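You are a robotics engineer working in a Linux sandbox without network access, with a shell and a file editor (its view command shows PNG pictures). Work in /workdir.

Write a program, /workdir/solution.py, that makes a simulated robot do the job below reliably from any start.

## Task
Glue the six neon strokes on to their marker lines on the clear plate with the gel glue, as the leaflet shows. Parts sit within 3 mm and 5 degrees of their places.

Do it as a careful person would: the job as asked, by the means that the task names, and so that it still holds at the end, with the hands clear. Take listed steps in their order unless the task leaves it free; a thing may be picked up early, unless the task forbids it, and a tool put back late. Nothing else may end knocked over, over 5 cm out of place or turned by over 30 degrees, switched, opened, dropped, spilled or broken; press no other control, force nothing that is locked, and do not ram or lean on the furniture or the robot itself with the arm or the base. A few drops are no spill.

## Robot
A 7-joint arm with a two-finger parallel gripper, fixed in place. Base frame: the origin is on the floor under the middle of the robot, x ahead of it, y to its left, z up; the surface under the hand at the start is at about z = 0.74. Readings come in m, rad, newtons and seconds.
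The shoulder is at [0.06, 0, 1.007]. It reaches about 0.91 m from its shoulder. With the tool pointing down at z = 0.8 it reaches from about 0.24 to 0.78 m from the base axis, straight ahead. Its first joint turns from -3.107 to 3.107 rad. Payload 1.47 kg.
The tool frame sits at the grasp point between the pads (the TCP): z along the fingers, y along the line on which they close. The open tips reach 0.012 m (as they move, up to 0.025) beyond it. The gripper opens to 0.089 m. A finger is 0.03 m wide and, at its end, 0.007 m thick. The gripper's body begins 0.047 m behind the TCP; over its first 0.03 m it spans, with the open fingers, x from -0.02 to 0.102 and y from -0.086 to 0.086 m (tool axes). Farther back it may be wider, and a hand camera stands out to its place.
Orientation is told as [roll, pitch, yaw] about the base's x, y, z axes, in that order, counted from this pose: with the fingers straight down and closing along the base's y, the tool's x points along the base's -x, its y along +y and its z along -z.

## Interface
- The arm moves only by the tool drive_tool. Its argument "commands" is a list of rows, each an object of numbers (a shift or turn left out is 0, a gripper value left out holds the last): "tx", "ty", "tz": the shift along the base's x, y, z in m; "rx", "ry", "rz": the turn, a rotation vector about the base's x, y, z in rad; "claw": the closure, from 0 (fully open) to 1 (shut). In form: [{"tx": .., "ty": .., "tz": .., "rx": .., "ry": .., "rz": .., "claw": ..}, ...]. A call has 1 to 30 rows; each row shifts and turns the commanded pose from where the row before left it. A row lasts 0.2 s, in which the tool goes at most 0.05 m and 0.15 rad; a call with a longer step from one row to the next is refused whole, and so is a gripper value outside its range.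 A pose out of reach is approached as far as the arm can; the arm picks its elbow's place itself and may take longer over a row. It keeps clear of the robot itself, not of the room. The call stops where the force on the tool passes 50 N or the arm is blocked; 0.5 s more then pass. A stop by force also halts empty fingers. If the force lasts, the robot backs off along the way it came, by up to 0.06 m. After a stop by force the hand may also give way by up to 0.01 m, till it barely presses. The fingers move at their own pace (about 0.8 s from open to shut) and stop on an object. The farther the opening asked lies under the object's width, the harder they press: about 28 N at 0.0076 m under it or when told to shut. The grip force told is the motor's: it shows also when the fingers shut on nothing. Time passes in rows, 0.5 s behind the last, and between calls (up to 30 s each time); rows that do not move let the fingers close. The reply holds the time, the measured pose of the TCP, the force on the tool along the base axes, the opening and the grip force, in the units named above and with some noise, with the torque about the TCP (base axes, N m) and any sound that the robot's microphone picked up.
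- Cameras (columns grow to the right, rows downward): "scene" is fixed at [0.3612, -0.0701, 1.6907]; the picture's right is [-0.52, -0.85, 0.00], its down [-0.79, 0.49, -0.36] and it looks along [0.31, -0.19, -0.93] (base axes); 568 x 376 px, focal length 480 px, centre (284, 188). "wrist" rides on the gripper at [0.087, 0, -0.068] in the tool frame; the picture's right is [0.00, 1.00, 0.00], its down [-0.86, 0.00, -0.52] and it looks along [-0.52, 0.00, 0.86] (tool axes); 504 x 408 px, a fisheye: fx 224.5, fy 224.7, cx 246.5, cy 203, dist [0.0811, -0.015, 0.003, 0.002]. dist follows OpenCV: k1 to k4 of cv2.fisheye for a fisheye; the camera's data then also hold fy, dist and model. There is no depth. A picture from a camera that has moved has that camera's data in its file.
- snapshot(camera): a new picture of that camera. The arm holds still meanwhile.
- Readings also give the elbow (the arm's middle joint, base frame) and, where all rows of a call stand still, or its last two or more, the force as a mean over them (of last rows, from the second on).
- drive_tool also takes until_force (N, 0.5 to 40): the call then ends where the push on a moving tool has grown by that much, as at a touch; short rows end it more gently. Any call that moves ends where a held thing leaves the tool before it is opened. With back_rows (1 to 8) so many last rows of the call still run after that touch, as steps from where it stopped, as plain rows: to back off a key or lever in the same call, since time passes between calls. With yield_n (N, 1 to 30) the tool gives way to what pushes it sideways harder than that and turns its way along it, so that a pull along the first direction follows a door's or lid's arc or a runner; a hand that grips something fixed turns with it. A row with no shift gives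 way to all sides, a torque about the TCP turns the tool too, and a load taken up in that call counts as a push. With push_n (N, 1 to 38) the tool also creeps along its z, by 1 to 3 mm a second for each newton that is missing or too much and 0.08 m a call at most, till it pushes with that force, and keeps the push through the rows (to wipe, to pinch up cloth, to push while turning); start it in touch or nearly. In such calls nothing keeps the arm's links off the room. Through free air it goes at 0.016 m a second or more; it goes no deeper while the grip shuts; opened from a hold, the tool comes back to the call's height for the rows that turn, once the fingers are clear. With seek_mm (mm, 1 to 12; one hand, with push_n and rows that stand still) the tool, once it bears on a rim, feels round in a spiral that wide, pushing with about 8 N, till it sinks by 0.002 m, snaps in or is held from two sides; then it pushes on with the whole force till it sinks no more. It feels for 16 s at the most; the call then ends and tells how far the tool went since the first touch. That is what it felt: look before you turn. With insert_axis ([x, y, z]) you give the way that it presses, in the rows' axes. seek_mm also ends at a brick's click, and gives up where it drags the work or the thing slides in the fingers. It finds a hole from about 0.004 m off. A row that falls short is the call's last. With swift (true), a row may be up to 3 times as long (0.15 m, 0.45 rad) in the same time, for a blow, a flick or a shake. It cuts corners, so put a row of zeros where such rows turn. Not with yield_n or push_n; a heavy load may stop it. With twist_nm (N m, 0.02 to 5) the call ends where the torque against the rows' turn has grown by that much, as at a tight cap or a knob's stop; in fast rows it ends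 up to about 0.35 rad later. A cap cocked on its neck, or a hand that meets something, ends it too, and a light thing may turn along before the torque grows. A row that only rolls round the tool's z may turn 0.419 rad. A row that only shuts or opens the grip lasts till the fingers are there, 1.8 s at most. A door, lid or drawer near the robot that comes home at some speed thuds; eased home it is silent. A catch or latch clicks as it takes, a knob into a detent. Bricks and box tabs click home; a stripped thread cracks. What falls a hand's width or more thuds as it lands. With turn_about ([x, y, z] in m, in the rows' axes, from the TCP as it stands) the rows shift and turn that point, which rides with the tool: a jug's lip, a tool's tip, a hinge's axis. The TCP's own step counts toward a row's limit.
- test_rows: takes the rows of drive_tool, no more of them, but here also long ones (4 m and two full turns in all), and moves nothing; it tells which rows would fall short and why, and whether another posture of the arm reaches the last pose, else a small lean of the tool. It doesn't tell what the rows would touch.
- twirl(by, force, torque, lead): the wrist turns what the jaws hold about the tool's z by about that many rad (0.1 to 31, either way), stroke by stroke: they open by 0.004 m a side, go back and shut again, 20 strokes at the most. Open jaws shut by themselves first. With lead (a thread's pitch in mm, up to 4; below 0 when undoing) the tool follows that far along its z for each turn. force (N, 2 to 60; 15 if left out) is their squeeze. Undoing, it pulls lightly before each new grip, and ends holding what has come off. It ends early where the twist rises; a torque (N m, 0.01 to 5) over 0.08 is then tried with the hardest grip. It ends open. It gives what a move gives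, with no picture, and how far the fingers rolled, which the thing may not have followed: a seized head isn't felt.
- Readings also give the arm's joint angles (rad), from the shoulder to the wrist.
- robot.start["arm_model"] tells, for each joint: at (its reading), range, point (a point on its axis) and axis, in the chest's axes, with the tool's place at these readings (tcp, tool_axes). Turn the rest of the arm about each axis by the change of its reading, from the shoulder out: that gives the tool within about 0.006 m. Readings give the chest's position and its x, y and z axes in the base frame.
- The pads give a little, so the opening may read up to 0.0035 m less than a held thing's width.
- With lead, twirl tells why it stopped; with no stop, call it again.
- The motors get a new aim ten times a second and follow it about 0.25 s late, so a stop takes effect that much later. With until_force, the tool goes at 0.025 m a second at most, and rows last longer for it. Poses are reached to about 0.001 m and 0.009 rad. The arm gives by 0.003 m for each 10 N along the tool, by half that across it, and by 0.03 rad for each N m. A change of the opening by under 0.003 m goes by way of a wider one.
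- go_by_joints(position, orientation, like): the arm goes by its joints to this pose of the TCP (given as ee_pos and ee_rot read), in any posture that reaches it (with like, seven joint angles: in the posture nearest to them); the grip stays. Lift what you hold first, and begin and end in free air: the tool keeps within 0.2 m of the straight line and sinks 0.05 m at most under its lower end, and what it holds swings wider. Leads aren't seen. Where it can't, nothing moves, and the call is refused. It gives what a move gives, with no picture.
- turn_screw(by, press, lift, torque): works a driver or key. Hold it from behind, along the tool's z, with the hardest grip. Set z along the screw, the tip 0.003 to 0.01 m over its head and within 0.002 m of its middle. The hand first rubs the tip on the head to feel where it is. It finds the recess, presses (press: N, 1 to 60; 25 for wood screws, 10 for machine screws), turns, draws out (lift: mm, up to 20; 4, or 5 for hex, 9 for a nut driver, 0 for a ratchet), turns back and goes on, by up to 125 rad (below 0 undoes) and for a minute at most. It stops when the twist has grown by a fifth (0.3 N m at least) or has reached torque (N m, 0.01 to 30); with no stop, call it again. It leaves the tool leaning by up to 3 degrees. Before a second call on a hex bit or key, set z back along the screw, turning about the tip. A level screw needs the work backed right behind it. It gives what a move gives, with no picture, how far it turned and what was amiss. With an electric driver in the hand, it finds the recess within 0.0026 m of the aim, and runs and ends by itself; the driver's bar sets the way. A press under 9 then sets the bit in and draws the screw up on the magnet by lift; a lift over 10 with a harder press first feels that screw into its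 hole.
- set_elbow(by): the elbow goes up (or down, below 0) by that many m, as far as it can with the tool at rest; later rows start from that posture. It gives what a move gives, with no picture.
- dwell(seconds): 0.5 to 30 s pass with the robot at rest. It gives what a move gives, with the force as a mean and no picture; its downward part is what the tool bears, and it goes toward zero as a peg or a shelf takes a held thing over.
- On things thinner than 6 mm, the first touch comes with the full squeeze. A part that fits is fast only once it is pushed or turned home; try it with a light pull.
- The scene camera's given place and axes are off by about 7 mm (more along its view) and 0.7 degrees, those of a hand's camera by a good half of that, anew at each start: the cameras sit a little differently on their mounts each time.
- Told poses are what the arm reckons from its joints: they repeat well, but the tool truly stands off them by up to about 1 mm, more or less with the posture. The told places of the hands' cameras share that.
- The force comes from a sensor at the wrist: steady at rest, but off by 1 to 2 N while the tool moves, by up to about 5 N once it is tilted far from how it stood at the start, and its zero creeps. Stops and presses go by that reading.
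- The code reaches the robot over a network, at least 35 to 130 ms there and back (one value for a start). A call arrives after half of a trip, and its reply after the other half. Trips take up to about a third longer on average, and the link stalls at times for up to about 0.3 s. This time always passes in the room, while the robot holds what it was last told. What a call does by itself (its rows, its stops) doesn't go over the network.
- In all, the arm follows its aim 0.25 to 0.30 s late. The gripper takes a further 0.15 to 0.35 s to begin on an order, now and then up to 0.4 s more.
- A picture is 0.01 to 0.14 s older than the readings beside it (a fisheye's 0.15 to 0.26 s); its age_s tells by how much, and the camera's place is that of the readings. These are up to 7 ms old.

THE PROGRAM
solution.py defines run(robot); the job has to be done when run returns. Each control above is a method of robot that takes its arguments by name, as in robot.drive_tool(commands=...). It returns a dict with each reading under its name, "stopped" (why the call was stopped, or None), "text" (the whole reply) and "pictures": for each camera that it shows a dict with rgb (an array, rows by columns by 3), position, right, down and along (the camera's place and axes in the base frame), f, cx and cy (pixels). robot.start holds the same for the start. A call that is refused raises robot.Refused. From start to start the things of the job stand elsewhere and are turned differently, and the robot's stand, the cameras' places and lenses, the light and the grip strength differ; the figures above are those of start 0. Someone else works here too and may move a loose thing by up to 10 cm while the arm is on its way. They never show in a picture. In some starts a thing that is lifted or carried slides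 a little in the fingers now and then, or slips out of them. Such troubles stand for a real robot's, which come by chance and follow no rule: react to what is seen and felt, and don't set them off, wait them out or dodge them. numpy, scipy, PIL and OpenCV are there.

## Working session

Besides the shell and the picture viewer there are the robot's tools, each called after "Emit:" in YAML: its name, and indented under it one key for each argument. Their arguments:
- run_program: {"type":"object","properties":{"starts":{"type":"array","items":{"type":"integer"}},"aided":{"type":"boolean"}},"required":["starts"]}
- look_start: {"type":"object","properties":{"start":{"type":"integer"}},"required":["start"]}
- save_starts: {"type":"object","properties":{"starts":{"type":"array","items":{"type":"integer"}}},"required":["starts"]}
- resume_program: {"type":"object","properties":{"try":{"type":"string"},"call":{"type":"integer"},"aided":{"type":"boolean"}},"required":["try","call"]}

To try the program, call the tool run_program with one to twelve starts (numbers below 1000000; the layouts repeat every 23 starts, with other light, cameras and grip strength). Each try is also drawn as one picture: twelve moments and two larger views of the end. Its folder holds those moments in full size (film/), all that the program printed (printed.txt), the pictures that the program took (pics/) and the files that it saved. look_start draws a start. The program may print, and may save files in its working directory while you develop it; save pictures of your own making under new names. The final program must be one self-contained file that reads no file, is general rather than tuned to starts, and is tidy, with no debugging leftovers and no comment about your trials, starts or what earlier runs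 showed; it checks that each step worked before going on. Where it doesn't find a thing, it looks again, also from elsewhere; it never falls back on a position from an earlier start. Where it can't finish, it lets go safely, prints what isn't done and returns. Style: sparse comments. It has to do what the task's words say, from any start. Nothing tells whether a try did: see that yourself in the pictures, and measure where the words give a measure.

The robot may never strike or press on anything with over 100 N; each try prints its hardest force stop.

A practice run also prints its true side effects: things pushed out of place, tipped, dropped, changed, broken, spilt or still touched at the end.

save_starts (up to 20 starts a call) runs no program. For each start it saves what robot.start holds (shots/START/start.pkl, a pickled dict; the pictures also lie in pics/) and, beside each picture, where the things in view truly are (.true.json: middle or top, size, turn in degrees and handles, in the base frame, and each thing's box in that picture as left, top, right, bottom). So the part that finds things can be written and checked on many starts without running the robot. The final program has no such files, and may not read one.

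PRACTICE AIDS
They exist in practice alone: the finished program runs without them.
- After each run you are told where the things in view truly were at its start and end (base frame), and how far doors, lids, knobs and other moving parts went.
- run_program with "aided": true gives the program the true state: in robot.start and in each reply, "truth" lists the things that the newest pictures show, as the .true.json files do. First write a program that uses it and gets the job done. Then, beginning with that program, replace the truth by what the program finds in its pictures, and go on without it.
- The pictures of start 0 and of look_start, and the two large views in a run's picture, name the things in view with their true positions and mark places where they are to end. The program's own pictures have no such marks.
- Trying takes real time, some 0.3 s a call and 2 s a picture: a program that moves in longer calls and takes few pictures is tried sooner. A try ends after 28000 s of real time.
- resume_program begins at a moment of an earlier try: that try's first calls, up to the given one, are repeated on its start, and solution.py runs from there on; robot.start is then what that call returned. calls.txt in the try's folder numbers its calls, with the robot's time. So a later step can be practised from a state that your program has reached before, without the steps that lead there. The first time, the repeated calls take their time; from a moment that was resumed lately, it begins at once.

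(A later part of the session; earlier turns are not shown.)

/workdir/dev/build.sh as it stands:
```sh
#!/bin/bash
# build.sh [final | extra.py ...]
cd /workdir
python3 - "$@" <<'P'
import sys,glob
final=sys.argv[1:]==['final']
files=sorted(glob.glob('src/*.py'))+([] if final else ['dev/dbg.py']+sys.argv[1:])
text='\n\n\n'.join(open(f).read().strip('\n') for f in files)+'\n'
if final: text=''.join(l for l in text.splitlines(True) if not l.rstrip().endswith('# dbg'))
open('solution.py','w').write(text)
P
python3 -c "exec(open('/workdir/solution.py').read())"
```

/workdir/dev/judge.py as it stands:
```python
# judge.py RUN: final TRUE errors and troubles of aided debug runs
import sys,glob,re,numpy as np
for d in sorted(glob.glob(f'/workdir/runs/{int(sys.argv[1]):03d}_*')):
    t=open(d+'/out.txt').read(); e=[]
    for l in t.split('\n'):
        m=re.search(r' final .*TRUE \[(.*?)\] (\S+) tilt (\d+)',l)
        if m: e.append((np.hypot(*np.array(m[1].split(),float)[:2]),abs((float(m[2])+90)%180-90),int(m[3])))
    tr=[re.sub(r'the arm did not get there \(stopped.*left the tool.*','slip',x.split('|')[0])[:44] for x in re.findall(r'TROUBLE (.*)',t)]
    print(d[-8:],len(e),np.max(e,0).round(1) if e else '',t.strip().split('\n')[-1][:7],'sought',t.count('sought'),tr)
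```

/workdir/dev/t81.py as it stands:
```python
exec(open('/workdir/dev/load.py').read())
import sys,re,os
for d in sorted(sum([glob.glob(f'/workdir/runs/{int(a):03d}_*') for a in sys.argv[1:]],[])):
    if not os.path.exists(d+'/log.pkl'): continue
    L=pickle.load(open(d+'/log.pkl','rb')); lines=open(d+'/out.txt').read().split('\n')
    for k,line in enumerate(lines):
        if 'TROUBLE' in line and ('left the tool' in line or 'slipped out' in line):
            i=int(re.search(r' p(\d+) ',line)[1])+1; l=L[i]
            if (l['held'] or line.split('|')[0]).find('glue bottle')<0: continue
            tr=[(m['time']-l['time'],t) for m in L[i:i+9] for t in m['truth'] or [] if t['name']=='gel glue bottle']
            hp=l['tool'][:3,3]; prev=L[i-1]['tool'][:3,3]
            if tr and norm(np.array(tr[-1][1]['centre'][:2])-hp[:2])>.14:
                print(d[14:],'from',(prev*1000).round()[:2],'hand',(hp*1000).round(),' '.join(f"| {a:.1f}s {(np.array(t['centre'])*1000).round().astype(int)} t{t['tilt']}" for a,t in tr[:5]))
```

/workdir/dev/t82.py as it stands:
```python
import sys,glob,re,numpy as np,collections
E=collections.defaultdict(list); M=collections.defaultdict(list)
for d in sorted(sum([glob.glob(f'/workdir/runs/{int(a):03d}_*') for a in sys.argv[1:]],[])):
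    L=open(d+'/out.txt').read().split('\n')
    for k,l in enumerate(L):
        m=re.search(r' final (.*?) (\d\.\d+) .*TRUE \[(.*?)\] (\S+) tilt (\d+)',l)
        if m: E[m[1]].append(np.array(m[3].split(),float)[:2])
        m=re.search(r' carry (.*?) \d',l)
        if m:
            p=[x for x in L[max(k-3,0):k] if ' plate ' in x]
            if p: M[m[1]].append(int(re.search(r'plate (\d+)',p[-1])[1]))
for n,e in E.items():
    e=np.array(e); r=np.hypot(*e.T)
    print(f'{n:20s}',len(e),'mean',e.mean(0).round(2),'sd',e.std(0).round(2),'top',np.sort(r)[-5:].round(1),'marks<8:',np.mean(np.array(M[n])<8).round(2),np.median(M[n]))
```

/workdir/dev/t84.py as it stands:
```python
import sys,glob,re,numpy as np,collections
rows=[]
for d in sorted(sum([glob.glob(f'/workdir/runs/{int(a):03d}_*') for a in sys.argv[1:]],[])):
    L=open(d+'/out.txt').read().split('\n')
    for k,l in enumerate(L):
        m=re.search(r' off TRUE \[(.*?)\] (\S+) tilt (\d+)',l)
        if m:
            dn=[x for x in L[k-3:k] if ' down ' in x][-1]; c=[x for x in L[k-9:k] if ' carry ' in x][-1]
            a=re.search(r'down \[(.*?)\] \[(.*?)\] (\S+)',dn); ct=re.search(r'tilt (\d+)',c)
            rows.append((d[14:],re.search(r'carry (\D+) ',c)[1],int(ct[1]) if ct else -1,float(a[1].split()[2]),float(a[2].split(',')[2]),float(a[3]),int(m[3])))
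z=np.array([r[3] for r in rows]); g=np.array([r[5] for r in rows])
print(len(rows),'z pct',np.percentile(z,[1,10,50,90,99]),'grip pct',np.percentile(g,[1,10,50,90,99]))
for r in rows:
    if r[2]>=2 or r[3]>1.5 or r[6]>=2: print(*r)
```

```bash
cd /workdir; python3 dev/judge.py 60 | cut -c1-60; python3 dev/t82.py 57 60; python3 dev/t84.py 60; grep -h -B1 -A2 " pressed" runs/060_*/out.txt | grep -E "down|pressed|off" | cut -c1-120 | head -40; python3 dev/t81.py 057 060 | cut -c1-200
```

```text
start195 6 [1.1 0.  0. ]  808.4  sought 0 ['slip']
start204 6 [1.1 1.  0. ]  726.0  sought 0 []
start205 6 [2. 0. 1.] 1236.0  sought 1 ['slip', 'slip', 'sli
start206 6 [1. 1. 0.] 1037.7  sought 0 ['the fingers did not
start207 6 [1.9 1.  1. ]  688.5  sought 0 []
start208 6 [1.2 1.  1. ]  737.5  sought 0 []
start209 6 [1.4 0.  1. ]  826.1  sought 0 ['the fingers met 
start210 6 [1.4 1.  2. ] 1025.2  sought 2 ['the glue bottle 
start211 6 [1.1 1.  1. ]  704.8  sought 0 ['the fingers did 
start212 6 [1.4 0.  0. ] 1434.1  sought 1 ['slip', 'slip', '
start213 6 [2.2 1.  0. ]  817.3  sought 0 ['the fingers did 
start214 6 [1.2 0.  1. ] 1045.1  sought 1 ['slip', 'the glue
blue vee             24 mean [0.29 0.04] sd [0.68 0.61] top [1.  1.4 1.4 1.4 2.2] marks<8: 0.0 73.0
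long blue stroke     24 mean [ 0.08 -0.25] sd [0.49 0.52] top [1.  1.  1.4 1.4 1.4] marks<8: 0.0 35.0
short green stroke   24 mean [-0.08 -0.17] sd [0.86 0.55] top [1.4 1.4 1.4 2.  2. ] marks<8: 0.0 22.0
long green stroke    24 mean [ 0.17 -0.17] sd [0.69 0.8 ] top [1.4 1.4 1.4 1.4 1.4] marks<8: 0.21 10.0
orange curl          24 mean [ 0.39 -0.33] sd [0.5  0.62] top [1.2 1.2 1.2 1.2 1.9] marks<8: 0.0 25.0
pink hook            24 mean [0.08 0.1 ] sd [0.57 0.76] top [1.2 1.4 1.6 1.6 1.9] marks<8: 0.67 3.0
72 z pct [-0.629 -0.3    0.2    0.89   2.074] grip pct [3.484 4.3   5.    7.19  7.6  ]
060_start205 long blue stroke 0 1.9 4.0 5.1 1
060_start210 short green stroke 2 0.8 2.6 4.9 2
060_start212 blue vee 3 2.5 5.6 5.0 0
060_start212 long green stroke 4 1.4 4.1 5.5 0
060_start213 long green stroke 5 1.3 2.3 4.5 3
 480.7 p71 down [0.4 0.1 1.9 0.3 0.2 0.3] [-1.8, 0.2, 4.0] 5.1
 481.6 p71 pressed [0.3 0.2 1.2 0.3 0.2 0.3] [-3.1, 0.6, 7.0]
 483.2 p72 off TRUE [ 0. -0.  0.] 0.0 tilt 1
 537.1 p89 down [0.  0.6 2.5 0.1 0.3 0.1] [-2.4, 0.6, 5.6] 5.0
 538.0 p89 pressed [-0.2  0.7  0.   0.2  0.2  0.1] [-1.1, 0.6, 4.9]
 539.3 p90 off TRUE [0. 0. 0.] 0.0 tilt 0
 855.5 p125 down [0.6 0.8 1.4 0.1 0.2 0.1] [0.1, -1.0, 4.1] 5.5
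 856.4 p125 pressed [ 0.7  0.4 -0.3  0.   0.2  0. ] [-0.1, -1.2, 0.9]
 858.1 p126 off TRUE [ 0. -1.  0.] 180.0 tilt 0
 584.5 p82 down [ 0.3 -1.1  1.3 -0.3  0.1 -0.3] [1.7, -0.6, 2.3] 4.5
 585.3 p82 pressed [ 0.2 -0.7 -0.4 -0.2  0.1 -0.2] [0.7, -0.1, 4.3]
 587.2 p83 off TRUE [1. 0. 2.] 0.0 tilt 3
060_start214 from [ 567. -230.] hand [ 654. -374.  870.] | 0.0s [ 539 -446  753] t90 | 0.0s [ 533 -453  753] t90 | 4.9s [ 527 -461  753] t90 | 13.0s [ 527 -461  753] t90 | 15.7s [ 527 -461  753] t90
```

```bash
cd /workdir; cp -r src bak/src_1224_0705; dev/build.sh final; python3 dev/lint.py; awk 'length>120' solution.py | wc -l; wc -l solution.py; grep -n -i "dbg\|truth\|open(\|pickle\|start[0-9]\|trial" solution.py; grep -n "#" solution.py | grep -v -e "-----" | cut -c1-150; sed -n 1,74p src/20_view.py; sed -n 1,48p src/30_strokes.py
```

```text
unused local rough_yaw {'_points'}
2101 lines
0
2101 solution.py
119:SEEN_HIGHER, SEEN_SHORTER = 0.8 * MM, 0.5 * MM  # edges are lost in shadow and blur
1424:TOLERANCE = 4 * MM, np.radians(5)  # with 1 mm for what the pictures may be out by
1427:BOTTLE_CARRY = 0.047  # low, but the nozzle stays off the plate if the bottle slides
1428:BOTTLE_PACE = 0.018  # m a row; a bottle that falls rolls on at the speed of the hand
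1430:SNAP_FORCE = 16.0  # frees what has fallen on to one dot of glue, and leaves the plate in its stops
1431:PRESSED = 0.7 * MM  # by how much a gentle touch reads low
1432:# by how much a way may be raised, and pulled towards the robot
1434:# winding, lean, and the hand's place from the plate: ahead, to the left, up
2014:        if high > 1.2 * MM:  # it stands on one end: press it level before the glue grabs
# ---------------------------------------------------------------- pictures

def told_place(picture):
    u, _, vt = np.linalg.svd(np.array([picture[k] for k in ("right", "down", "along")], float).T)
    return pose(picture["position"], u @ vt)


class View:
    """A picture with its camera. mount is the shared correction of that camera's told pose."""

    def __init__(self, picture, told, mount):
        self.rgb = np.asarray(picture["rgb"])
        self.told, self.mount = told, mount
        self.focal = np.array([picture["f"], picture.get("fy", picture["f"])], float)
        self.centre = np.array([picture["cx"], picture["cy"]], float)
        self.fisheye = np.array(picture["dist"], float) if picture.get("model") == "fisheye" else None
        self.size = np.array(self.rgb.shape[1::-1])

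    @property
    def camera(self):
        return self.told @ nudge(self.mount)

    @cached_property
    def table_light(self):
        return np.percentile(self.rgb[::4, ::4].max(2), 75)

    @cached_property
    def shade(self):
        return cv2.GaussianBlur(self.rgb.astype(np.float32), (0, 0), 0.6).max(2) / self.table_light

    @cached_property
    def chroma(self):
        """Red against green and blue against both, where 0 is the table's tint."""
        log = np.log(cv2.GaussianBlur(self.rgb.astype(np.float32), (0, 0), 0.6) + 6)
        chroma = log @ np.array([[1, -0.5], [-1, -0.5], [0, 1]], np.float32)
        return chroma - np.median(chroma[self.shade > 0.4][::7], axis=0)

    @cached_property
    def sharpness(self):
        """How much steeper the strongest edges are in fine than in coarse."""
        light = np.log(self.rgb[..., 1].astype(np.float32) + 20)
        fine, coarse = (np.hypot(cv2.Sobel(soft, -1, 1, 0), cv2.Sobel(soft, -1, 0, 1))
                        for soft in (cv2.GaussianBlur(light, (0, 0), blur) for blur in (0.7, 2)))
        edges = fine > np.percentile(fine, 99)
        return np.median(fine[edges] / coarse[edges])

    @cached_property
    def plain(self):
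        """1 where the picture is as bright and colourless as the table."""
        return ((self.shade > 0.55) & (norm(self.chroma) < 0.3)).astype(np.float32)

    def _stretch(self, angle):
        return 1 + angle ** 2 * np.polyval(self.fisheye[::-1], angle ** 2)

    def project(self, points):
        q = apply(inverse(self.camera), points)
        if self.fisheye is None:
            return q[..., :2] / np.maximum(q[..., 2:], 1e-3) * self.focal + self.centre
        r = norm(q[..., :2]) + 1e-12
        angle = np.minimum(np.arctan2(r, q[..., 2]), 1.6)
        return q[..., :2] * (angle * self._stretch(angle) / r)[..., None] * self.focal + self.centre

    def local_rays(self, pixels):
        m = (np.asarray(pixels, float) - self.centre) / self.focal
        r = norm(m) + 1e-12
        angle = np.arctan(r)
        if self.fisheye is not None:
            for _ in range(10):
                angle = r / self._stretch(angle)
        return at_height(m * (np.sin(angle) / r)[..., None], np.cos(angle))

    def rays(self, pixels):
        return self.local_rays(pixels) @ self.camera[:3, :3].T

# ---------------------------------------------------------------- finding coloured things

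TINTS = {"blue": (-0.45, 0.65), "green": (-0.62, -0.08), "pink": (0.52, 0.1), "orange": (0.5, -0.8),
         "yellow": (0.13, -1.3)}


def colour_mask(view, colour, closing):
    tint = np.array(TINTS[colour])
    along, across = (view.chroma @ w / (tint @ tint) for w in (tint, tint[::-1] * [1, -1]))
    mask = (along > 0.42) & (np.abs(across) < 0.1 + 0.22 * along)
    return cv2.morphologyEx(mask.astype(np.uint8), cv2.MORPH_CLOSE, np.ones((closing, closing), np.uint8))


def trace(view, contour):
    """Outline pixels moved to the middle of their colour step, and which may be a hiding thing's edge."""
    way = (np.roll(contour, -2, 0) - np.roll(contour, 2, 0))[:, ::-1] * [-1, 1]
    way = way / (norm(way)[:, None] + 1e-6)
    pixels = (contour[:, None] + way[:, None] * np.arange(-1.5, 4.1, 0.5)[:, None]).astype(np.float32)
    profile = cv2.remap(view.rgb.astype(np.float32), pixels[..., 0], pixels[..., 1], cv2.INTER_LINEAR)
    apart = norm(profile - profile[:, -1:])
    apart /= apart[:, :7].max(1, keepdims=True) + 1e-6
    reach = np.clip(0.5 * np.clip(2 * apart[:, 1:] - 0.5, 0, 1).sum(1) - 1.25, -0.5, 2.5)
    light = profile.max(2) / view.table_light
    doubtful = (light[:, -3:].min(1) < 0.3) | (light[:, 4:].min(1) < np.minimum(0.25, 0.7 * light[:, 0]))
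    doubtful |= np.any((contour < 3) | (contour > view.size - 4), axis=1)
    return contour + way * np.where(doubtful, 0, reach)[:, None], doubtful


def contours(mask):
    found = cv2.findContours(mask, cv2.RETR_EXTERNAL, cv2.CHAIN_APPROX_NONE)[0]
    return [c[:, 0] for c in found if cv2.contourArea(c) >= 10]


class Outline:
    """The edge of some coloured spots in one picture, for fitting a shape to."""

    def __init__(self, view, mask, spots):
        pixels, doubtful = (np.concatenate(a) for a in zip(*(trace(view, c) for c in spots)))
        every = len(pixels) // 250 + 1
        self.view, self.mask, self.origin = view, mask, view.camera[:3, 3]
        self.rays, self.doubtful = view.rays(pixels[::every]), doubtful[::every]

    def gaps(self, shape, T):
        return shape.gaps(apply(inverse(T), self.origin), self.rays @ T[:3, :3])

    def keep(self, chosen):
        self.rays, self.doubtful = self.rays[chosen], self.doubtful[chosen]
```

```bash
cd /workdir; cat src/35_things.py
```

```text
# ---------------------------------------------------------------- finding the other things

LEAFLET_WIDTH, LEAFLET_HEIGHT, LEAFLET_SLOPE = 0.42, 0.265, 0.625
CELL = 4 * MM


def find_holder(views, z):
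    """The holder's floor, where the sight lines to the bottle in it cross; None if that is not seen."""
    T = find(BOTTLE_IN_HOLDER, views, z)
    if T is None:
        return None
    rows, offsets = [np.eye(2) / 20], [np.zeros(2)]
    for view in views:
        score, seen = refit(BOTTLE_IN_HOLDER, [view], T, UPRIGHT)
        sight = seen[:2, 3] - view.camera[:2, 3]
        if score > 0.7:
            rows.append(np.array([sight[::-1] * [1, -1], sight / 6]) / (sight @ sight))
            offsets.append(rows[-1] @ (seen - T)[:2, 3])
    return pose(T[:3, 3] + at_height(np.linalg.lstsq(np.vstack(rows), np.concatenate(offsets), rcond=None)[0], 0))


def colour_signs(views, colour):
    """Pictures that are 1 where this colour shows, and -1 where the bare table does."""
    masks = [colour_mask(v, colour, 3).astype(np.float32) for v in views]
    return [mask - v.plain * (1 - cv2.dilate(mask, np.ones((5, 5)))) * past_the_hand([v])
            for v, mask in zip(views, masks)]


def rough_poses(shape, views, room, near, radius):
    """The likeliest places in this circle where the pictures show the shape's colour and none of them sees through."""
    signs = colour_signs(views, shape.colour)
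    half, cells = int(norm(shape.spine).max() / CELL) + 8, area_grid(CELL, 0)[..., :2]
    searched = (room.bare & (norm(cells - SHOULDER[:2]) < 0.87) & (norm(cells - near[:2]) < radius)
                & ~room.on_look_alike(shape, cells))

    def drawn(yaw, width):
        image = np.zeros((2 * half + 1,) * 2, np.float32)
        p = apply(flat_pose(0, 0, 0, yaw), shape.core)[:, 1::-1] / CELL + half
        return cv2.polylines(image, [np.int32(p * 16)], False, 1.0, width, shift=4) / image.sum()

    best = np.zeros((3, *searched.shape))
    for z in room.table + np.array([5, 12, 19, 26]) * MM:
        votes = sum(v.warp(sign, at_height(cells, z)) for v, sign in zip(views, signs)).clip(0) * searched
        for yaw in np.radians(np.arange(0, 180 if shape.straight else 360, 6)):
            scores = cv2.filter2D(votes, -1, drawn(yaw, int(2 * shape.half / CELL) - 1) - drawn(yaw, 12) / 2)
            best = np.where(scores > best[0], np.broadcast_arrays(scores, z - shape.height / 2, yaw), best)
    for _ in range(4):
        cell = np.unravel_index(best[0].argmax(), searched.shape)
        score, z, yaw = best[:, cell[0], cell[1]]
        if score > 0.4:
            yield flat_pose(*cells[cell], z, yaw)
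        best[0] *= norm(cells - cells[cell]) > 0.06


def rough_attitudes(shape, views, room, near):
    """The likeliest poses of a stroke that has tumbled near this place."""
    signs = [cv2.GaussianBlur(sign, (0, 0), 2) for sign in colour_signs(views, shape.colour)]

    def votes(points):
        return np.mean([v.sample(sign, v.project(points)) for v, sign in zip(views, signs)], axis=0)

    reach = norm(shape.spine).max() + 0.015
    block = np.mgrid[-reach:reach:3 * MM, -reach:reach:3 * MM, 0:reach + 0.015:3 * MM].reshape(3, -1).T
    block = block + (*near[:2], room.table)
    weights = (votes(block) - 0.4).clip(0) * ~room.on_look_alike(shape, block) + 1e-9
    middle = weights @ block / weights.sum()
    poses = [pose(middle, R) @ pose(-shape.core.mean(0)) for R in Rotation.random(2000, random_state=0).as_matrix()]
    scores = votes(np.array([apply(T, shape.hull * [1, 1, 0.5] + HEIGHT / 4 * UP) for T in poses])).mean(1)
    return [poses[k] for k in np.argsort(-scores)[:2]]


def facing(fallen, views, T):
    """T, turned end for end if the edges of the bottle's nozzle, or the gloss on a stroke's round side, say so."""
    def strip(P, view, image, x, y, z):
        return view.warp(image, apply(P, at_height(np.stack(np.meshgrid(x, y), axis=-1), z)))

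    def nozzle(P, view):
        shade = strip(P, view, view.shade, fallen.length / 2 + np.arange(8, 27, 2) * MM,
                      np.arange(-6, 6.1, 0.5) * MM, fallen.half)
        off_the_lines = cv2.erode(shade, np.ones((9, 1)))[1:] > 0.4
        return np.median((np.minimum(np.abs(np.diff(np.log(shade + 0.05), axis=0)), 0.05) * off_the_lines).sum(0))

    def gloss(P, view):
        face = strip(P, view, view.rgb.astype(np.float32), np.linspace(-0.4, 0.4, 25) * fallen.length,
                     np.arange(1.5, 6.6, 0.5) * MM, fallen.height)
        across = np.log(face.mean(1) + 8).mean(1)
        return (2 * across[2:-2] - across[:-4] - across[4:]).max()

    sign = nozzle if fallen.thing is BOTTLE else gloss
    dbg("facing", [np.array([sign(P, view) for view in views]) for P in (T, T @ flat_pose(0, 0, 0, np.pi))])  # dbg
    return max((T, T @ flat_pose(0, 0, 0, np.pi)), key=lambda P: sum(sign(P, view) for view in views))


def gloss_on_top(stroke, view, T):
    """How much a thin bright line stands out along the stroke's top; over 1 if that is glossy."""
    p, t = stroke.along(np.arange(3 * MM, stroke.length - 2 * MM, MM))
    angles = np.radians(np.arange(-70, 71, 10))
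    normals = at_height(t[:, None, ::-1] * [1, -1] * np.sin(angles)[:, None], np.cos(angles))
    points = apply(T, at_height(p, HEIGHT - HALF_WIDTH)[:, None] + HALF_WIDTH * normals)
    sights = view.camera[:3, 3] - points
    faced = (normals @ T[:3, :3].T * sights).sum(-1) > 0.5 * norm(sights)
    light = np.log(cv2.blur(view.warp(view.rgb.mean(2, dtype=np.float32), points), (1, 7)) + 1)
    ridge = (light[:, 1:-1] - (light[:, :-2] + light[:, 2:]) / 2) * (faced[:, :-2] & faced[:, 2:])
    return max(np.percentile(ridge.max(1), 75), 0.001) / (0.0043 * view.sharpness ** 3.5)


def right_way_up(stroke, views, room, T, benefit):
    """The stroke's shape and pose, T or its twin: the round top is glossy, and shows in the outline.

    benefit is that of the doubt, for standing upright."""
    tumbled, others = TUMBLED[stroke], room.others(stroke)

    def evidence(P):
        outlines = filter(None, (outline_near(tumbled, view, P, others) for view in views))
        gaps = np.concatenate([[0.0]] + [o.gaps(tumbled, P)[~o.doubtful] / MM for o in outlines])
        gaps = gaps[np.abs(gaps) < 2]
        gloss = np.log(np.mean([gloss_on_top(stroke, v, P) for v in views])) + benefit if tilt_of(P) < 0.35 else 0
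        dbg("twin", round(np.degrees(tilt_of(P))), round(gloss, 3), round(np.abs(gaps - np.median(gaps)).mean(), 3), "h", round((apply(P, stroke.core)[:, 2].mean() - room.table) * 1000 - 8, 1))  # dbg
        return gloss - 7 * np.abs(gaps - np.median(gaps)).mean()

    T = max((refit(tumbled, views, P, ANYHOW, others)[1] for P in (T, T @ tumbled.twin)), key=evidence)
    return (stroke, refit(stroke, views, T, ASKEW, others)[1]) if tilt_of(T) < 0.35 else (tumbled, T)


def make_out(thing, views, room, near, radius):
    """(agreement, shape, pose) of a thing that may stand askew, lie on its side or have tumbled."""
    fallen, best = FALLEN.get(thing), (0.0, None, None)
    places = list(rough_poses(fallen or thing, views, room, near, radius))

    def guesses():
        for rough in places:
            yield (fallen, rough, SLOPING) if fallen else (thing, rough, ASKEW)
            if fallen and thing is not BOTTLE:
                yield thing, rough @ pose(-HALF_WIDTH * UP) @ inverse(thing.holds[0][0]), ASKEW
        for rough in places[:2]:
            if thing is not BOTTLE and best[0] < 0.85:
                for start in rough_attitudes(TUMBLED[thing], views, room, rough[:3, 3]):
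                    yield TUMBLED[thing], start, ANYHOW

    for shape, start, spread in guesses():
        score, T = refit(shape, views, start, spread, room.others(thing))
        score -= 0.05 * isinstance(shape, Tumbled)
        if score > best[0] and room.on_look_alike(thing, apply(T, shape.core)).mean() < 0.5:
            best = score, shape, T
    dbg("made out", thing.name, round(best[0], 2), type(best[1]).__name__, best[1] and show(best[2]), best[1] and round(np.degrees(tilt_of(best[2]))))  # dbg
    return best


def past_the_hand(views):
    """1 at the pixels that the hand leaves free in these wrist pictures."""
    hidden = np.percentile([v.shade for v in views], 80, axis=0) < 0.4
    hidden[int(0.84 * len(hidden)):] = True
    return cv2.erode((~hidden).astype(np.float32), np.ones((9, 9)), borderValue=0)


def bare_table(views):
    """Which cells of area_grid some picture shows to be bare table."""
    grid, free = area_grid(CELL, TABLE_Z), past_the_hand(views)
    bare = [v.warp(free * v.plain, grid) > 0.5 for v in views]
    return np.any(bare, axis=0)


def find_leaflets(views, plate):
    """Poses of the leaflets' lower edges: where print on a leaning plane agrees between the pictures."""
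    free = past_the_hand(views)
    images = [np.dstack([np.log(v.shade + 0.1), free]) for v in views]
    xs, ys = plate[0, 3] + np.arange(0.1, 0.4, CELL), plate[1, 3] + np.arange(-0.8, 0.8, CELL)
    y, h = np.meshgrid(ys, np.arange(0.03, 0.2, CELL))

    def likeness(x):
        marks = []
        for view, image in zip(views, images):
            face = view.warp(image, np.stack([x + h * LEAFLET_SLOPE, y, TABLE_Z + h], axis=-1))
            soft = cv2.GaussianBlur(face, (0, 0), 2)
            marks.append(np.tanh(8 * (face[..., 0] - soft[..., 0])) * (soft[..., 1] > 0.97))
        return (np.sum(marks, 0) ** 2 - np.square(marks).sum(0)).mean(0)

    ridge = np.array([likeness(x) for x in xs], np.float32)
    ridge = np.clip(ridge - cv2.blur(ridge, (1, 11)), -0.3, 0.3)
    half, yaws, scores = int(LEAFLET_WIDTH / 2 / CELL), np.radians(np.arange(-15, 16)), []
    for yaw in yaws:
        edge = np.zeros((2 * half + 1,) * 2, np.float32)
        ends = half + np.outer([-1, 1], [np.cos(yaw), -np.sin(yaw)]) * half
        cv2.polylines(edge, [np.int32(ends * 16)], False, 1.0, shift=4)
        scores.append(cv2.filter2D(ridge, -1, edge / edge.sum(), borderType=cv2.BORDER_CONSTANT))
    scores, found = np.array(scores), []
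    while scores.max() > 0.09:
        k, i, j = np.unravel_index(scores.argmax(), scores.shape)
        found.append(flat_pose(xs[i], ys[j], TABLE_Z, yaws[k]))
        scores[:, :, max(j - 2 * half, 0):j + 2 * half] = 0
    return found
```

```bash
cd /workdir; cp solution.py bak/final_061.py; md5sum solution.py
```

```text
28e6d06864dcfc7769d65d0e34172afb  solution.py
```

Emit:
run_program:
  starts: [300,301,302,303,304,305,306,307,308,309,310,311]

```text
start 300: the program ran to its end; ended at 695 s after 444 calls; force stops 0; side effects: none; picture: runs/061_start300/film.png
truly, at the start (base frame, m): blue neon vee middle [0.734, 0.098, 0.748], turned 23.0 degrees; long blue neon stroke middle [0.884, -0.039, 0.748], turned -104.0 degrees; short green neon stroke middle [0.557, -0.001, 0.748], turned 132.0 degrees; long green neon stroke middle [0.54, -0.266, 0.748], turned 64.0 degrees; orange neon curl middle [0.706, 0.216, 0.748], turned -75.0 degrees; pink neon hook middle [0.707, -0.295, 0.748], turned -122.0 degrees; new module middle [0.67, 0.325, 0.749], turned -84.0 degrees; scrap tray middle [0.795, 0.285, 0.752], turned -90.0 degrees
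truly, at the end (base frame, m): blue neon vee middle [0.719, -0.13, 0.755], turned -90.0 degrees; long blue neon stroke middle [0.76, -0.129, 0.755], turned -90.0 degrees; short green neon stroke middle [0.665, -0.13, 0.755], turned 90.0 degrees; long green neon stroke middle [0.637, -0.129, 0.755], turned 90.0 degrees; orange neon curl middle [0.78, -0.071, 0.755], turned -90.0 degrees; pink neon hook middle [0.788, -0.167, 0.755], turned -90.0 degrees; marked clear plate middle [0.721, -0.129, 0.745], turned -90.0 degrees; gel glue bottle middle [0.836, -0.326, 0.8], turned -88.0 degrees

start 301: the program ran to its end; ended at 709 s after 445 calls; force stops 0; side effects: none; picture: runs/061_start301/film.png
truly, at the start (base frame, m): blue neon vee middle [0.683, 0.091, 0.748], turned 148.0 degrees; long blue neon stroke middle [0.464, 0.025, 0.748], turned -80.0 degrees; short green neon stroke middle [0.465, -0.401, 0.748], turned -41.0 degrees; long green neon stroke middle [0.713, -0.223, 0.748], turned 76.0 degrees; orange neon curl middle [0.705, -0.02, 0.748], turned 92.0 degrees; pink neon hook middle [0.608, -0.427, 0.748], turned 27.0 degrees; new module middle [0.52, 0.275, 0.749], turned -84.0 degrees; scrap tray middle [0.645, 0.235, 0.752], turned -90.0 degrees
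truly, at the end (base frame, m): blue neon vee middle [0.569, -0.181, 0.756], turned -90.0 degrees; long blue neon stroke middle [0.61, -0.181, 0.755], turned -90.0 degrees; short green neon stroke middle [0.515, -0.18, 0.755], turned -90.0 degrees; long green neon stroke middle [0.486, -0.179, 0.755], turned 90.0 degrees; orange neon curl middle [0.63, -0.122, 0.755], turned -90.0 degrees; pink neon hook middle [0.638, -0.218, 0.755], turned -90.0 degrees; marked clear plate middle [0.57, -0.18, 0.745], turned -90.0 degrees; gel glue bottle middle [0.686, -0.376, 0.8], turned -91.0 degrees; cocktail sign leaflet middle [0.86, -0.204, 0.873], turned -88.0 degrees

start 302: the program ran to its end; ended at 1599 s after 1074 calls; force stops 0; side effects: none; picture: runs/061_start302/film.png
truly, at the start (base frame, m): blue neon vee middle [0.534, 0.034, 0.748], turned -55.0 degrees; long blue neon stroke middle [0.374, -0.029, 0.748], turned 79.0 degrees; short green neon stroke middle [0.544, -0.068, 0.748], turned -152.0 degrees; long green neon stroke middle [0.633, -0.464, 0.748], turned -75.0 degrees; orange neon curl middle [0.684, 0.013, 0.748], turned -63.0 degrees; pink neon hook middle [0.553, -0.497, 0.748], turned -34.0 degrees; marked clear plate middle [0.57, -0.23, 0.745], turned -90.0 degrees; gel glue bottle middle [0.685, -0.425, 0.8], turned -90.0 degrees
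truly, at the end (base frame, m): blue neon vee middle [0.567, -0.229, 0.755], turned -90.0 degrees; long blue neon stroke middle [0.61, -0.229, 0.755], turned 90.0 degrees; short green neon stroke middle [0.515, -0.23, 0.755], turned -90.0 degrees; long green neon stroke middle [0.486, -0.231, 0.755], turned 90.0 degrees; orange neon curl middle [0.63, -0.172, 0.755], turned -90.0 degrees; pink neon hook middle [0.638, -0.267, 0.755], turned -90.0 degrees; marked clear plate middle [0.57, -0.229, 0.745], turned -90.0 degrees; gel glue bottle middle [0.686, -0.426, 0.8], turned -169.0 degrees; cocktail sign leaflet middle [0.839, -0.258, 0.873], turned -88.0 degrees
the arm did not get there (stopped in row 1: the held thing left the tool; the commanded pose is now the measured one); trying again
the arm did not get there (stopped in row 2: the held thing left the tool; the commanded pose is now the measured one); trying again
the blue vee has slid in the fingers; trying again
the blue vee has slid in the fingers; trying again
the arm did not get there (stopped in row 11: the held thing left the tool; the commanded pose is now the measured one); trying again
the arm did not get there (stopped in row 3: the held thing left the tool; the commanded pose is now the measured one); trying again
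the arm did not get there (stopped in row 2: the held thing left the tool; the commanded pose is now the measured one); trying again
the arm did not get there (stopped in row 7: the held thing left the tool; the commanded pose is now the measured one); trying again

start 303: the program ran to its end; ended at 651 s after 426 calls; force stops 0; side effects: none; picture: runs/061_start303/film.png
truly, at the start (base frame, m): blue neon vee middle [0.64, 0.157, 0.748], turned -96.0 degrees; long blue neon stroke middle [0.408, 0.112, 0.748], turned -98.0 degrees; short green neon stroke middle [0.431, -0.224, 0.748], turned 68.0 degrees; long green neon stroke middle [0.405, -0.057, 0.748], turned 64.0 degrees; orange neon curl middle [0.723, 0.171, 0.748], turned -25.0 degrees; pink neon hook middle [0.736, -0.055, 0.748], turned 91.0 degrees; new module middle [0.52, 0.375, 0.749], turned -84.0 degrees; scrap tray middle [0.645, 0.335, 0.752], turned -90.0 degrees; marked clear plate middle [0.57, -0.08, 0.745], turned -90.0 degrees
truly, at the end (base frame, m): blue neon vee middle [0.569, -0.08, 0.755], turned -90.0 degrees; long blue neon stroke middle [0.61, -0.081, 0.755], turned -90.0 degrees; short green neon stroke middle [0.516, -0.079, 0.755], turned 90.0 degrees; long green neon stroke middle [0.487, -0.079, 0.756], turned 90.0 degrees; orange neon curl middle [0.63, -0.021, 0.755], turned -90.0 degrees; pink neon hook middle [0.638, -0.117, 0.755], turned -89.0 degrees; marked clear plate middle [0.57, -0.079, 0.745], turned -90.0 degrees; gel glue bottle middle [0.685, -0.274, 0.8], turned -87.0 degrees; cocktail sign leaflet middle [0.869, -0.08, 0.873], turned -90.0 degrees
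the fingers did not close on the blue vee; trying again

start 304: the program ran to its end; ended at 713 s after 435 calls; force stops 0; side effects: none; picture: runs/061_start304/film.png
truly, at the start (base frame, m): blue neon vee middle [0.626, 0.016, 0.748], turned 84.0 degrees; long blue neon stroke middle [0.37, -0.082, 0.748], turned -3.0 degrees; short green neon stroke middle [0.425, -0.178, 0.748], turned -116.0 degrees; long green neon stroke middle [0.708, -0.503, 0.748], turned -8.0 degrees; orange neon curl middle [0.701, 0.046, 0.748], turned -98.0 degrees; pink neon hook middle [0.416, -0.393, 0.748], turned 85.0 degrees; marked clear plate middle [0.62, -0.18, 0.745], turned -90.0 degrees
truly, at the end (base frame, m): blue neon vee middle [0.617, -0.18, 0.755], turned -90.0 degrees; long blue neon stroke middle [0.66, -0.179, 0.755], turned -90.0 degrees; short green neon stroke middle [0.564, -0.179, 0.755], turned -90.0 degrees; long green neon stroke middle [0.536, -0.18, 0.755], turned 90.0 degrees; orange neon curl middle [0.679, -0.121, 0.755], turned -90.0 degrees; pink neon hook middle [0.688, -0.217, 0.755], turned -89.0 degrees; marked clear plate middle [0.62, -0.179, 0.745], turned -90.0 degrees; gel glue bottle middle [0.736, -0.375, 0.8], turned -92.0 degrees

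start 305: the program ran to its end; ended at 697 s after 430 calls; force stops 0; side effects: none; picture: runs/061_start305/film.png
truly, at the start (base frame, m): blue neon vee middle [0.601, 0.115, 0.748], turned 159.0 degrees; long blue neon stroke middle [0.341, 0.055, 0.748], turned 152.0 degrees; short green neon stroke middle [0.405, -0.174, 0.748], turned 122.0 degrees; long green neon stroke middle [0.69, -0.403, 0.748], turned -24.0 degrees; orange neon curl middle [0.404, 0.194, 0.748], turned -62.0 degrees; pink neon hook middle [0.421, -0.258, 0.748], turned -96.0 degrees; marked clear plate middle [0.57, -0.08, 0.745], turned -90.0 degrees; gel glue bottle middle [0.685, -0.275, 0.8], turned -90.0 degrees
truly, at the end (base frame, m): blue neon vee middle [0.569, -0.08, 0.756], turned -90.0 degrees; long blue neon stroke middle [0.61, -0.08, 0.755], turned 90.0 degrees; short green neon stroke middle [0.515, -0.08, 0.755], turned 90.0 degrees; long green neon stroke middle [0.488, -0.08, 0.755], turned -90.0 degrees; orange neon curl middle [0.63, -0.023, 0.755], turned -89.0 degrees; pink neon hook middle [0.639, -0.118, 0.755], turned -90.0 degrees; marked clear plate middle [0.571, -0.08, 0.745], turned -90.0 degrees; gel glue bottle middle [0.686, -0.275, 0.8], turned -89.0 degrees; cocktail sign leaflet middle [0.843, -0.07, 0.873], turned -96.0 degrees

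start 306: the program ran to its end; ended at 690 s after 438 calls; force stops 0; side effects: none; picture: runs/061_start306/film.png
truly, at the start (base frame, m): blue neon vee middle [0.645, 0.041, 0.748], turned 128.0 degrees; long blue neon stroke middle [0.46, -0.025, 0.748], turned 33.0 degrees; short green neon stroke middle [0.576, -0.073, 0.748], turned -49.0 degrees; long green neon stroke middle [0.512, -0.513, 0.748], turned -102.0 degrees; orange neon curl middle [0.416, 0.061, 0.748], turned -95.0 degrees; pink neon hook middle [0.387, -0.198, 0.748], turned 9.0 degrees; marked clear plate middle [0.57, -0.23, 0.745], turned -90.0 degrees; gel glue bottle middle [0.685, -0.425, 0.8], turned -90.0 degrees
truly, at the end (base frame, m): blue neon vee middle [0.57, -0.23, 0.755], turned -90.0 degrees; long blue neon stroke middle [0.611, -0.23, 0.755], turned 90.0 degrees; short green neon stroke middle [0.516, -0.23, 0.755], turned -90.0 degrees; long green neon stroke middle [0.487, -0.231, 0.755], turned -90.0 degrees; orange neon curl middle [0.63, -0.172, 0.755], turned -90.0 degrees; pink neon hook middle [0.638, -0.268, 0.755], turned -90.0 degrees; marked clear plate middle [0.571, -0.23, 0.745], turned -90.0 degrees; gel glue bottle middle [0.685, -0.424, 0.8], turned -90.0 degrees; cocktail sign leaflet middle [0.844, -0.164, 0.873], turned -88.0 degrees

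start 307: the program ran to its end; ended at 920 s after 611 calls; force stops 0; side effects: none; picture: runs/061_start307/film.png
truly, at the start (base frame, m): blue neon vee middle [0.623, 0.117, 0.748], turned 107.0 degrees; long blue neon stroke middle [0.507, 0.149, 0.748], turned 120.0 degrees; short green neon stroke middle [0.696, 0.02, 0.748], turned 118.0 degrees; long green neon stroke middle [0.61, -0.318, 0.748], turned 130.0 degrees; orange neon curl middle [0.775, 0.124, 0.748], turned 85.0 degrees; pink neon hook middle [0.526, -0.319, 0.748], turned -35.0 degrees; new module middle [0.57, 0.325, 0.749], turned -84.0 degrees
truly, at the end (base frame, m): blue neon vee middle [0.618, -0.13, 0.755], turned -90.0 degrees; long blue neon stroke middle [0.66, -0.13, 0.755], turned 90.0 degrees; short green neon stroke middle [0.564, -0.131, 0.755], turned 90.0 degrees; long green neon stroke middle [0.537, -0.13, 0.755], turned 90.0 degrees; orange neon curl middle [0.68, -0.072, 0.755], turned -90.0 degrees; pink neon hook middle [0.688, -0.166, 0.755], turned -91.0 degrees; marked clear plate middle [0.62, -0.13, 0.745], turned -90.0 degrees; gel glue bottle middle [0.736, -0.326, 0.8], turned 133.0 degrees
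the arm did not get there (stopped in row 13: the held thing left the tool; the commanded pose is now the measured one); trying again
the fingers did not close on the long blue stroke; trying again

start 308: the program ran to its end; ended at 687 s after 450 calls; force stops 0; side effects: none; picture: runs/061_start308/film.png
truly, at the start (base frame, m): blue neon vee middle [0.563, 0.334, 0.748], turned 89.0 degrees; long blue neon stroke middle [0.399, 0.377, 0.748], turned 7.0 degrees; short green neon stroke middle [0.724, -0.066, 0.748], turned 67.0 degrees; long green neon stroke middle [0.599, -0.184, 0.748], turned 43.0 degrees; orange neon curl middle [0.38, 0.223, 0.748], turned 33.0 degrees; pink neon hook middle [0.428, -0.171, 0.748], turned -81.0 degrees
truly, at the end (base frame, m): blue neon vee middle [0.568, 0.071, 0.755], turned -90.0 degrees; long blue neon stroke middle [0.61, 0.071, 0.756], turned -90.0 degrees; short green neon stroke middle [0.516, 0.07, 0.755], turned 90.0 degrees; long green neon stroke middle [0.487, 0.071, 0.755], turned 90.0 degrees; orange neon curl middle [0.63, 0.129, 0.755], turned -91.0 degrees; pink neon hook middle [0.639, 0.034, 0.756], turned -90.0 degrees; marked clear plate middle [0.57, 0.071, 0.745], turned -90.0 degrees; gel glue bottle middle [0.686, -0.124, 0.8], turned -91.0 degrees; cocktail sign leaflet middle [0.869, 0.07, 0.873], turned -90.0 degrees

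start 309: the program ran to its end; ended at 906 s after 597 calls; force stops 0; side effects: none; picture: runs/061_start309/film.png
truly, at the start (base frame, m): blue neon vee middle [0.495, 0.079, 0.748], turned 55.0 degrees; long blue neon stroke middle [0.392, -0.088, 0.748], turned -56.0 degrees; short green neon stroke middle [0.391, -0.333, 0.748], turned -38.0 degrees; long green neon stroke middle [0.533, -0.514, 0.748], turned -11.0 degrees; orange neon curl middle [0.64, 0.051, 0.748], turned -132.0 degrees; pink neon hook middle [0.581, -0.388, 0.748], turned 47.0 degrees; new module middle [0.52, 0.275, 0.749], turned -84.0 degrees; scrap tray middle [0.645, 0.235, 0.752], turned -90.0 degrees; arrow sign board middle [0.57, 0.465, 0.763], turned -90.0 degrees; marked clear plate middle [0.57, -0.18, 0.745], turned -90.0 degrees
truly, at the end (base frame, m): blue neon vee middle [0.568, -0.181, 0.755], turned -90.0 degrees; long blue neon stroke middle [0.609, -0.18, 0.755], turned 90.0 degrees; short green neon stroke middle [0.515, -0.18, 0.755], turned -90.0 degrees; long green neon stroke middle [0.487, -0.182, 0.755], turned 90.0 degrees; orange neon curl middle [0.63, -0.123, 0.755], turned -90.0 degrees; pink neon hook middle [0.638, -0.217, 0.755], turned -90.0 degrees; marked clear plate middle [0.57, -0.18, 0.745], turned -90.0 degrees; gel glue bottle middle [0.685, -0.376, 0.8], turned -94.0 degrees; cocktail sign leaflet middle [0.825, -0.192, 0.873], turned -87.0 degrees
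the fingers did not close on the long blue stroke; trying again
the arm did not get there (stopped in row 26: the held thing left the tool; the commanded pose is now the measured one); trying again

start 310: the program ran to its end; ended at 758 s after 506 calls; force stops 0; side effects: none; picture: runs/061_start310/film.png
truly, at the start (base frame, m): blue neon vee middle [0.623, 0.076, 0.748], turned 177.0 degrees; long blue neon stroke middle [0.391, -0.084, 0.748], turned 133.0 degrees; short green neon stroke middle [0.565, -0.36, 0.748], turned 75.0 degrees; long green neon stroke middle [0.462, -0.282, 0.748], turned 33.0 degrees; orange neon curl middle [0.751, 0.152, 0.748], turned 84.0 degrees; pink neon hook middle [0.654, -0.275, 0.748], turned -178.0 degrees; new module middle [0.57, 0.325, 0.749], turned -84.0 degrees; scrap tray middle [0.695, 0.285, 0.752], turned -90.0 degrees; arrow sign board middle [0.62, 0.515, 0.763], turned -90.0 degrees
truly, at the end (base frame, m): blue neon vee middle [0.618, -0.13, 0.756], turned -90.0 degrees; long blue neon stroke middle [0.66, -0.13, 0.755], turned 90.0 degrees; short green neon stroke middle [0.565, -0.13, 0.755], turned 90.0 degrees; long green neon stroke middle [0.536, -0.129, 0.755], turned 90.0 degrees; orange neon curl middle [0.679, -0.072, 0.755], turned -91.0 degrees; pink neon hook middle [0.688, -0.168, 0.755], turned -90.0 degrees; marked clear plate middle [0.619, -0.129, 0.745], turned -90.0 degrees; gel glue bottle middle [0.736, -0.325, 0.8], turned -89.0 degrees; cocktail sign leaflet middle [0.873, -0.212, 0.873], turned -89.0 degrees
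the fingers did not close on the short green stroke; trying again

start 311: the program ran to its end; ended at 861 s after 545 calls; force stops 0; side effects: none; picture: runs/061_start311/film.png
truly, at the start (base frame, m): blue neon vee middle [0.683, 0.136, 0.748], turned 75.0 degrees; long blue neon stroke middle [0.461, -0.125, 0.748], turned -56.0 degrees; short green neon stroke middle [0.463, -0.198, 0.748], turned -91.0 degrees; long green neon stroke middle [0.682, -0.431, 0.748], turned -176.0 degrees; orange neon curl middle [0.497, 0.078, 0.748], turned 51.0 degrees; pink neon hook middle [0.591, -0.409, 0.748], turned -142.0 degrees; marked clear plate middle [0.67, -0.13, 0.745], turned -90.0 degrees; new module middle [0.62, 0.325, 0.749], turned -84.0 degrees
truly, at the end (base frame, m): blue neon vee middle [0.668, -0.13, 0.755], turned -90.0 degrees; long blue neon stroke middle [0.711, -0.13, 0.755], turned -90.0 degrees; short green neon stroke middle [0.616, -0.13, 0.755], turned -90.0 degrees; long green neon stroke middle [0.587, -0.13, 0.755], turned -90.0 degrees; orange neon curl middle [0.73, -0.073, 0.755], turned -91.0 degrees; pink neon hook middle [0.739, -0.167, 0.755], turned -90.0 degrees; marked clear plate middle [0.671, -0.13, 0.745], turned -90.0 degrees; gel glue bottle middle [0.786, -0.325, 0.8], turned -88.0 degrees
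the fingers did not close on the long blue stroke; trying again
```

```bash
cd /workdir; md5sum solution.py bak/final_061.py; ls runs/061_start302; cat > dev/endcheck.py <<'P'
import sys,numpy as np
# rows: start, then x y turn of vee, long blue, short green, long green, curl, hook, and x y of the plate (mm)
NOM=np.array([(-2,0),(40,0),(-55,0),(-83,0),(60,58.4),(68,-37.4)])
for line in sys.stdin:
    v=line.split()
    if not v: continue
    a=np.array(v[1:],float); s=a[:18].reshape(6,3); e=np.hypot(*(s[:,:2]-a[18:20]-NOM).T); t=np.abs((s[:,2]+90+90)%180-90)
    print(v[0],'worst mm',e.max().round(1),'worst deg',t.max())
P
python3 dev/endcheck.py <<'E'
300 719 -130 -90 760 -129 -90 665 -130 90 637 -129 90 780 -71 -90 788 -167 -90 721 -129
301 569 -181 -90 610 -181 -90 515 -180 -90 486 -179 90 630 -122 -90 638 -218 -90 570 -180
302 567 -229 -90 610 -229 90 515 -230 -90 486 -231 90 630 -172 -90 638 -267 -90 570 -229
303 569 -80 -90 610 -81 -90 516 -79 90 487 -79 90 630 -21 -90 638 -117 -89 570 -79
304 617 -180 -90 660 -179 -90 564 -179 -90 536 -180 90 679 -121 -90 688 -217 -89 620 -179
305 569 -80 -90 610 -80 90 515 -80 90 488 -80 -90 630 -23 -89 639 -118 -90 571 -80
306 570 -230 -90 611 -230 90 516 -230 -90 487 -231 -90 630 -172 -90 638 -268 -90 571 -230
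307 618 -130 -90 660 -130 90 564 -131 90 537 -130 90 680 -72 -90 688 -166 -91 620 -130
308 568 71 -90 610 71 -90 516 70 90 487 71 90 630 129 -91 639 34 -90 570 71
309 568 -181 -90 609 -180 90 515 -180 -90 487 -182 90 630 -123 -90 638 -217 -90 570 -180
310 618 -130 -90 660 -130 90 565 -130 90 536 -129 90 679 -72 -91 688 -168 -90 619 -129
311 668 -130 -90 711 -130 -90 616 -130 -90 587 -130 -90 730 -73 -91 739 -167 -90 671 -130
E
grep -l "not done\|stopped:" runs/061_*/printed.txt
```

```text
28e6d06864dcfc7769d65d0e34172afb  solution.py
28e6d06864dcfc7769d65d0e34172afb  bak/final_061.py
calls.txt
film
film.png
pics
printed.txt
solution.py
300 worst mm 1.4 worst deg 0.0
301 worst mm 1.4 worst deg 0.0
302 worst mm 2.2 worst deg 0.0
303 worst mm 2.0 worst deg 1.0
304 worst mm 1.4 worst deg 1.0
305 worst mm 1.7 worst deg 1.0
306 worst mm 1.4 worst deg 0.0
307 worst mm 1.4 worst deg 1.0
308 worst mm 1.4 worst deg 1.0
309 worst mm 2.0 worst deg 0.0
310 worst mm 1.9 worst deg 1.0
311 worst mm 1.7 worst deg 1.0
```

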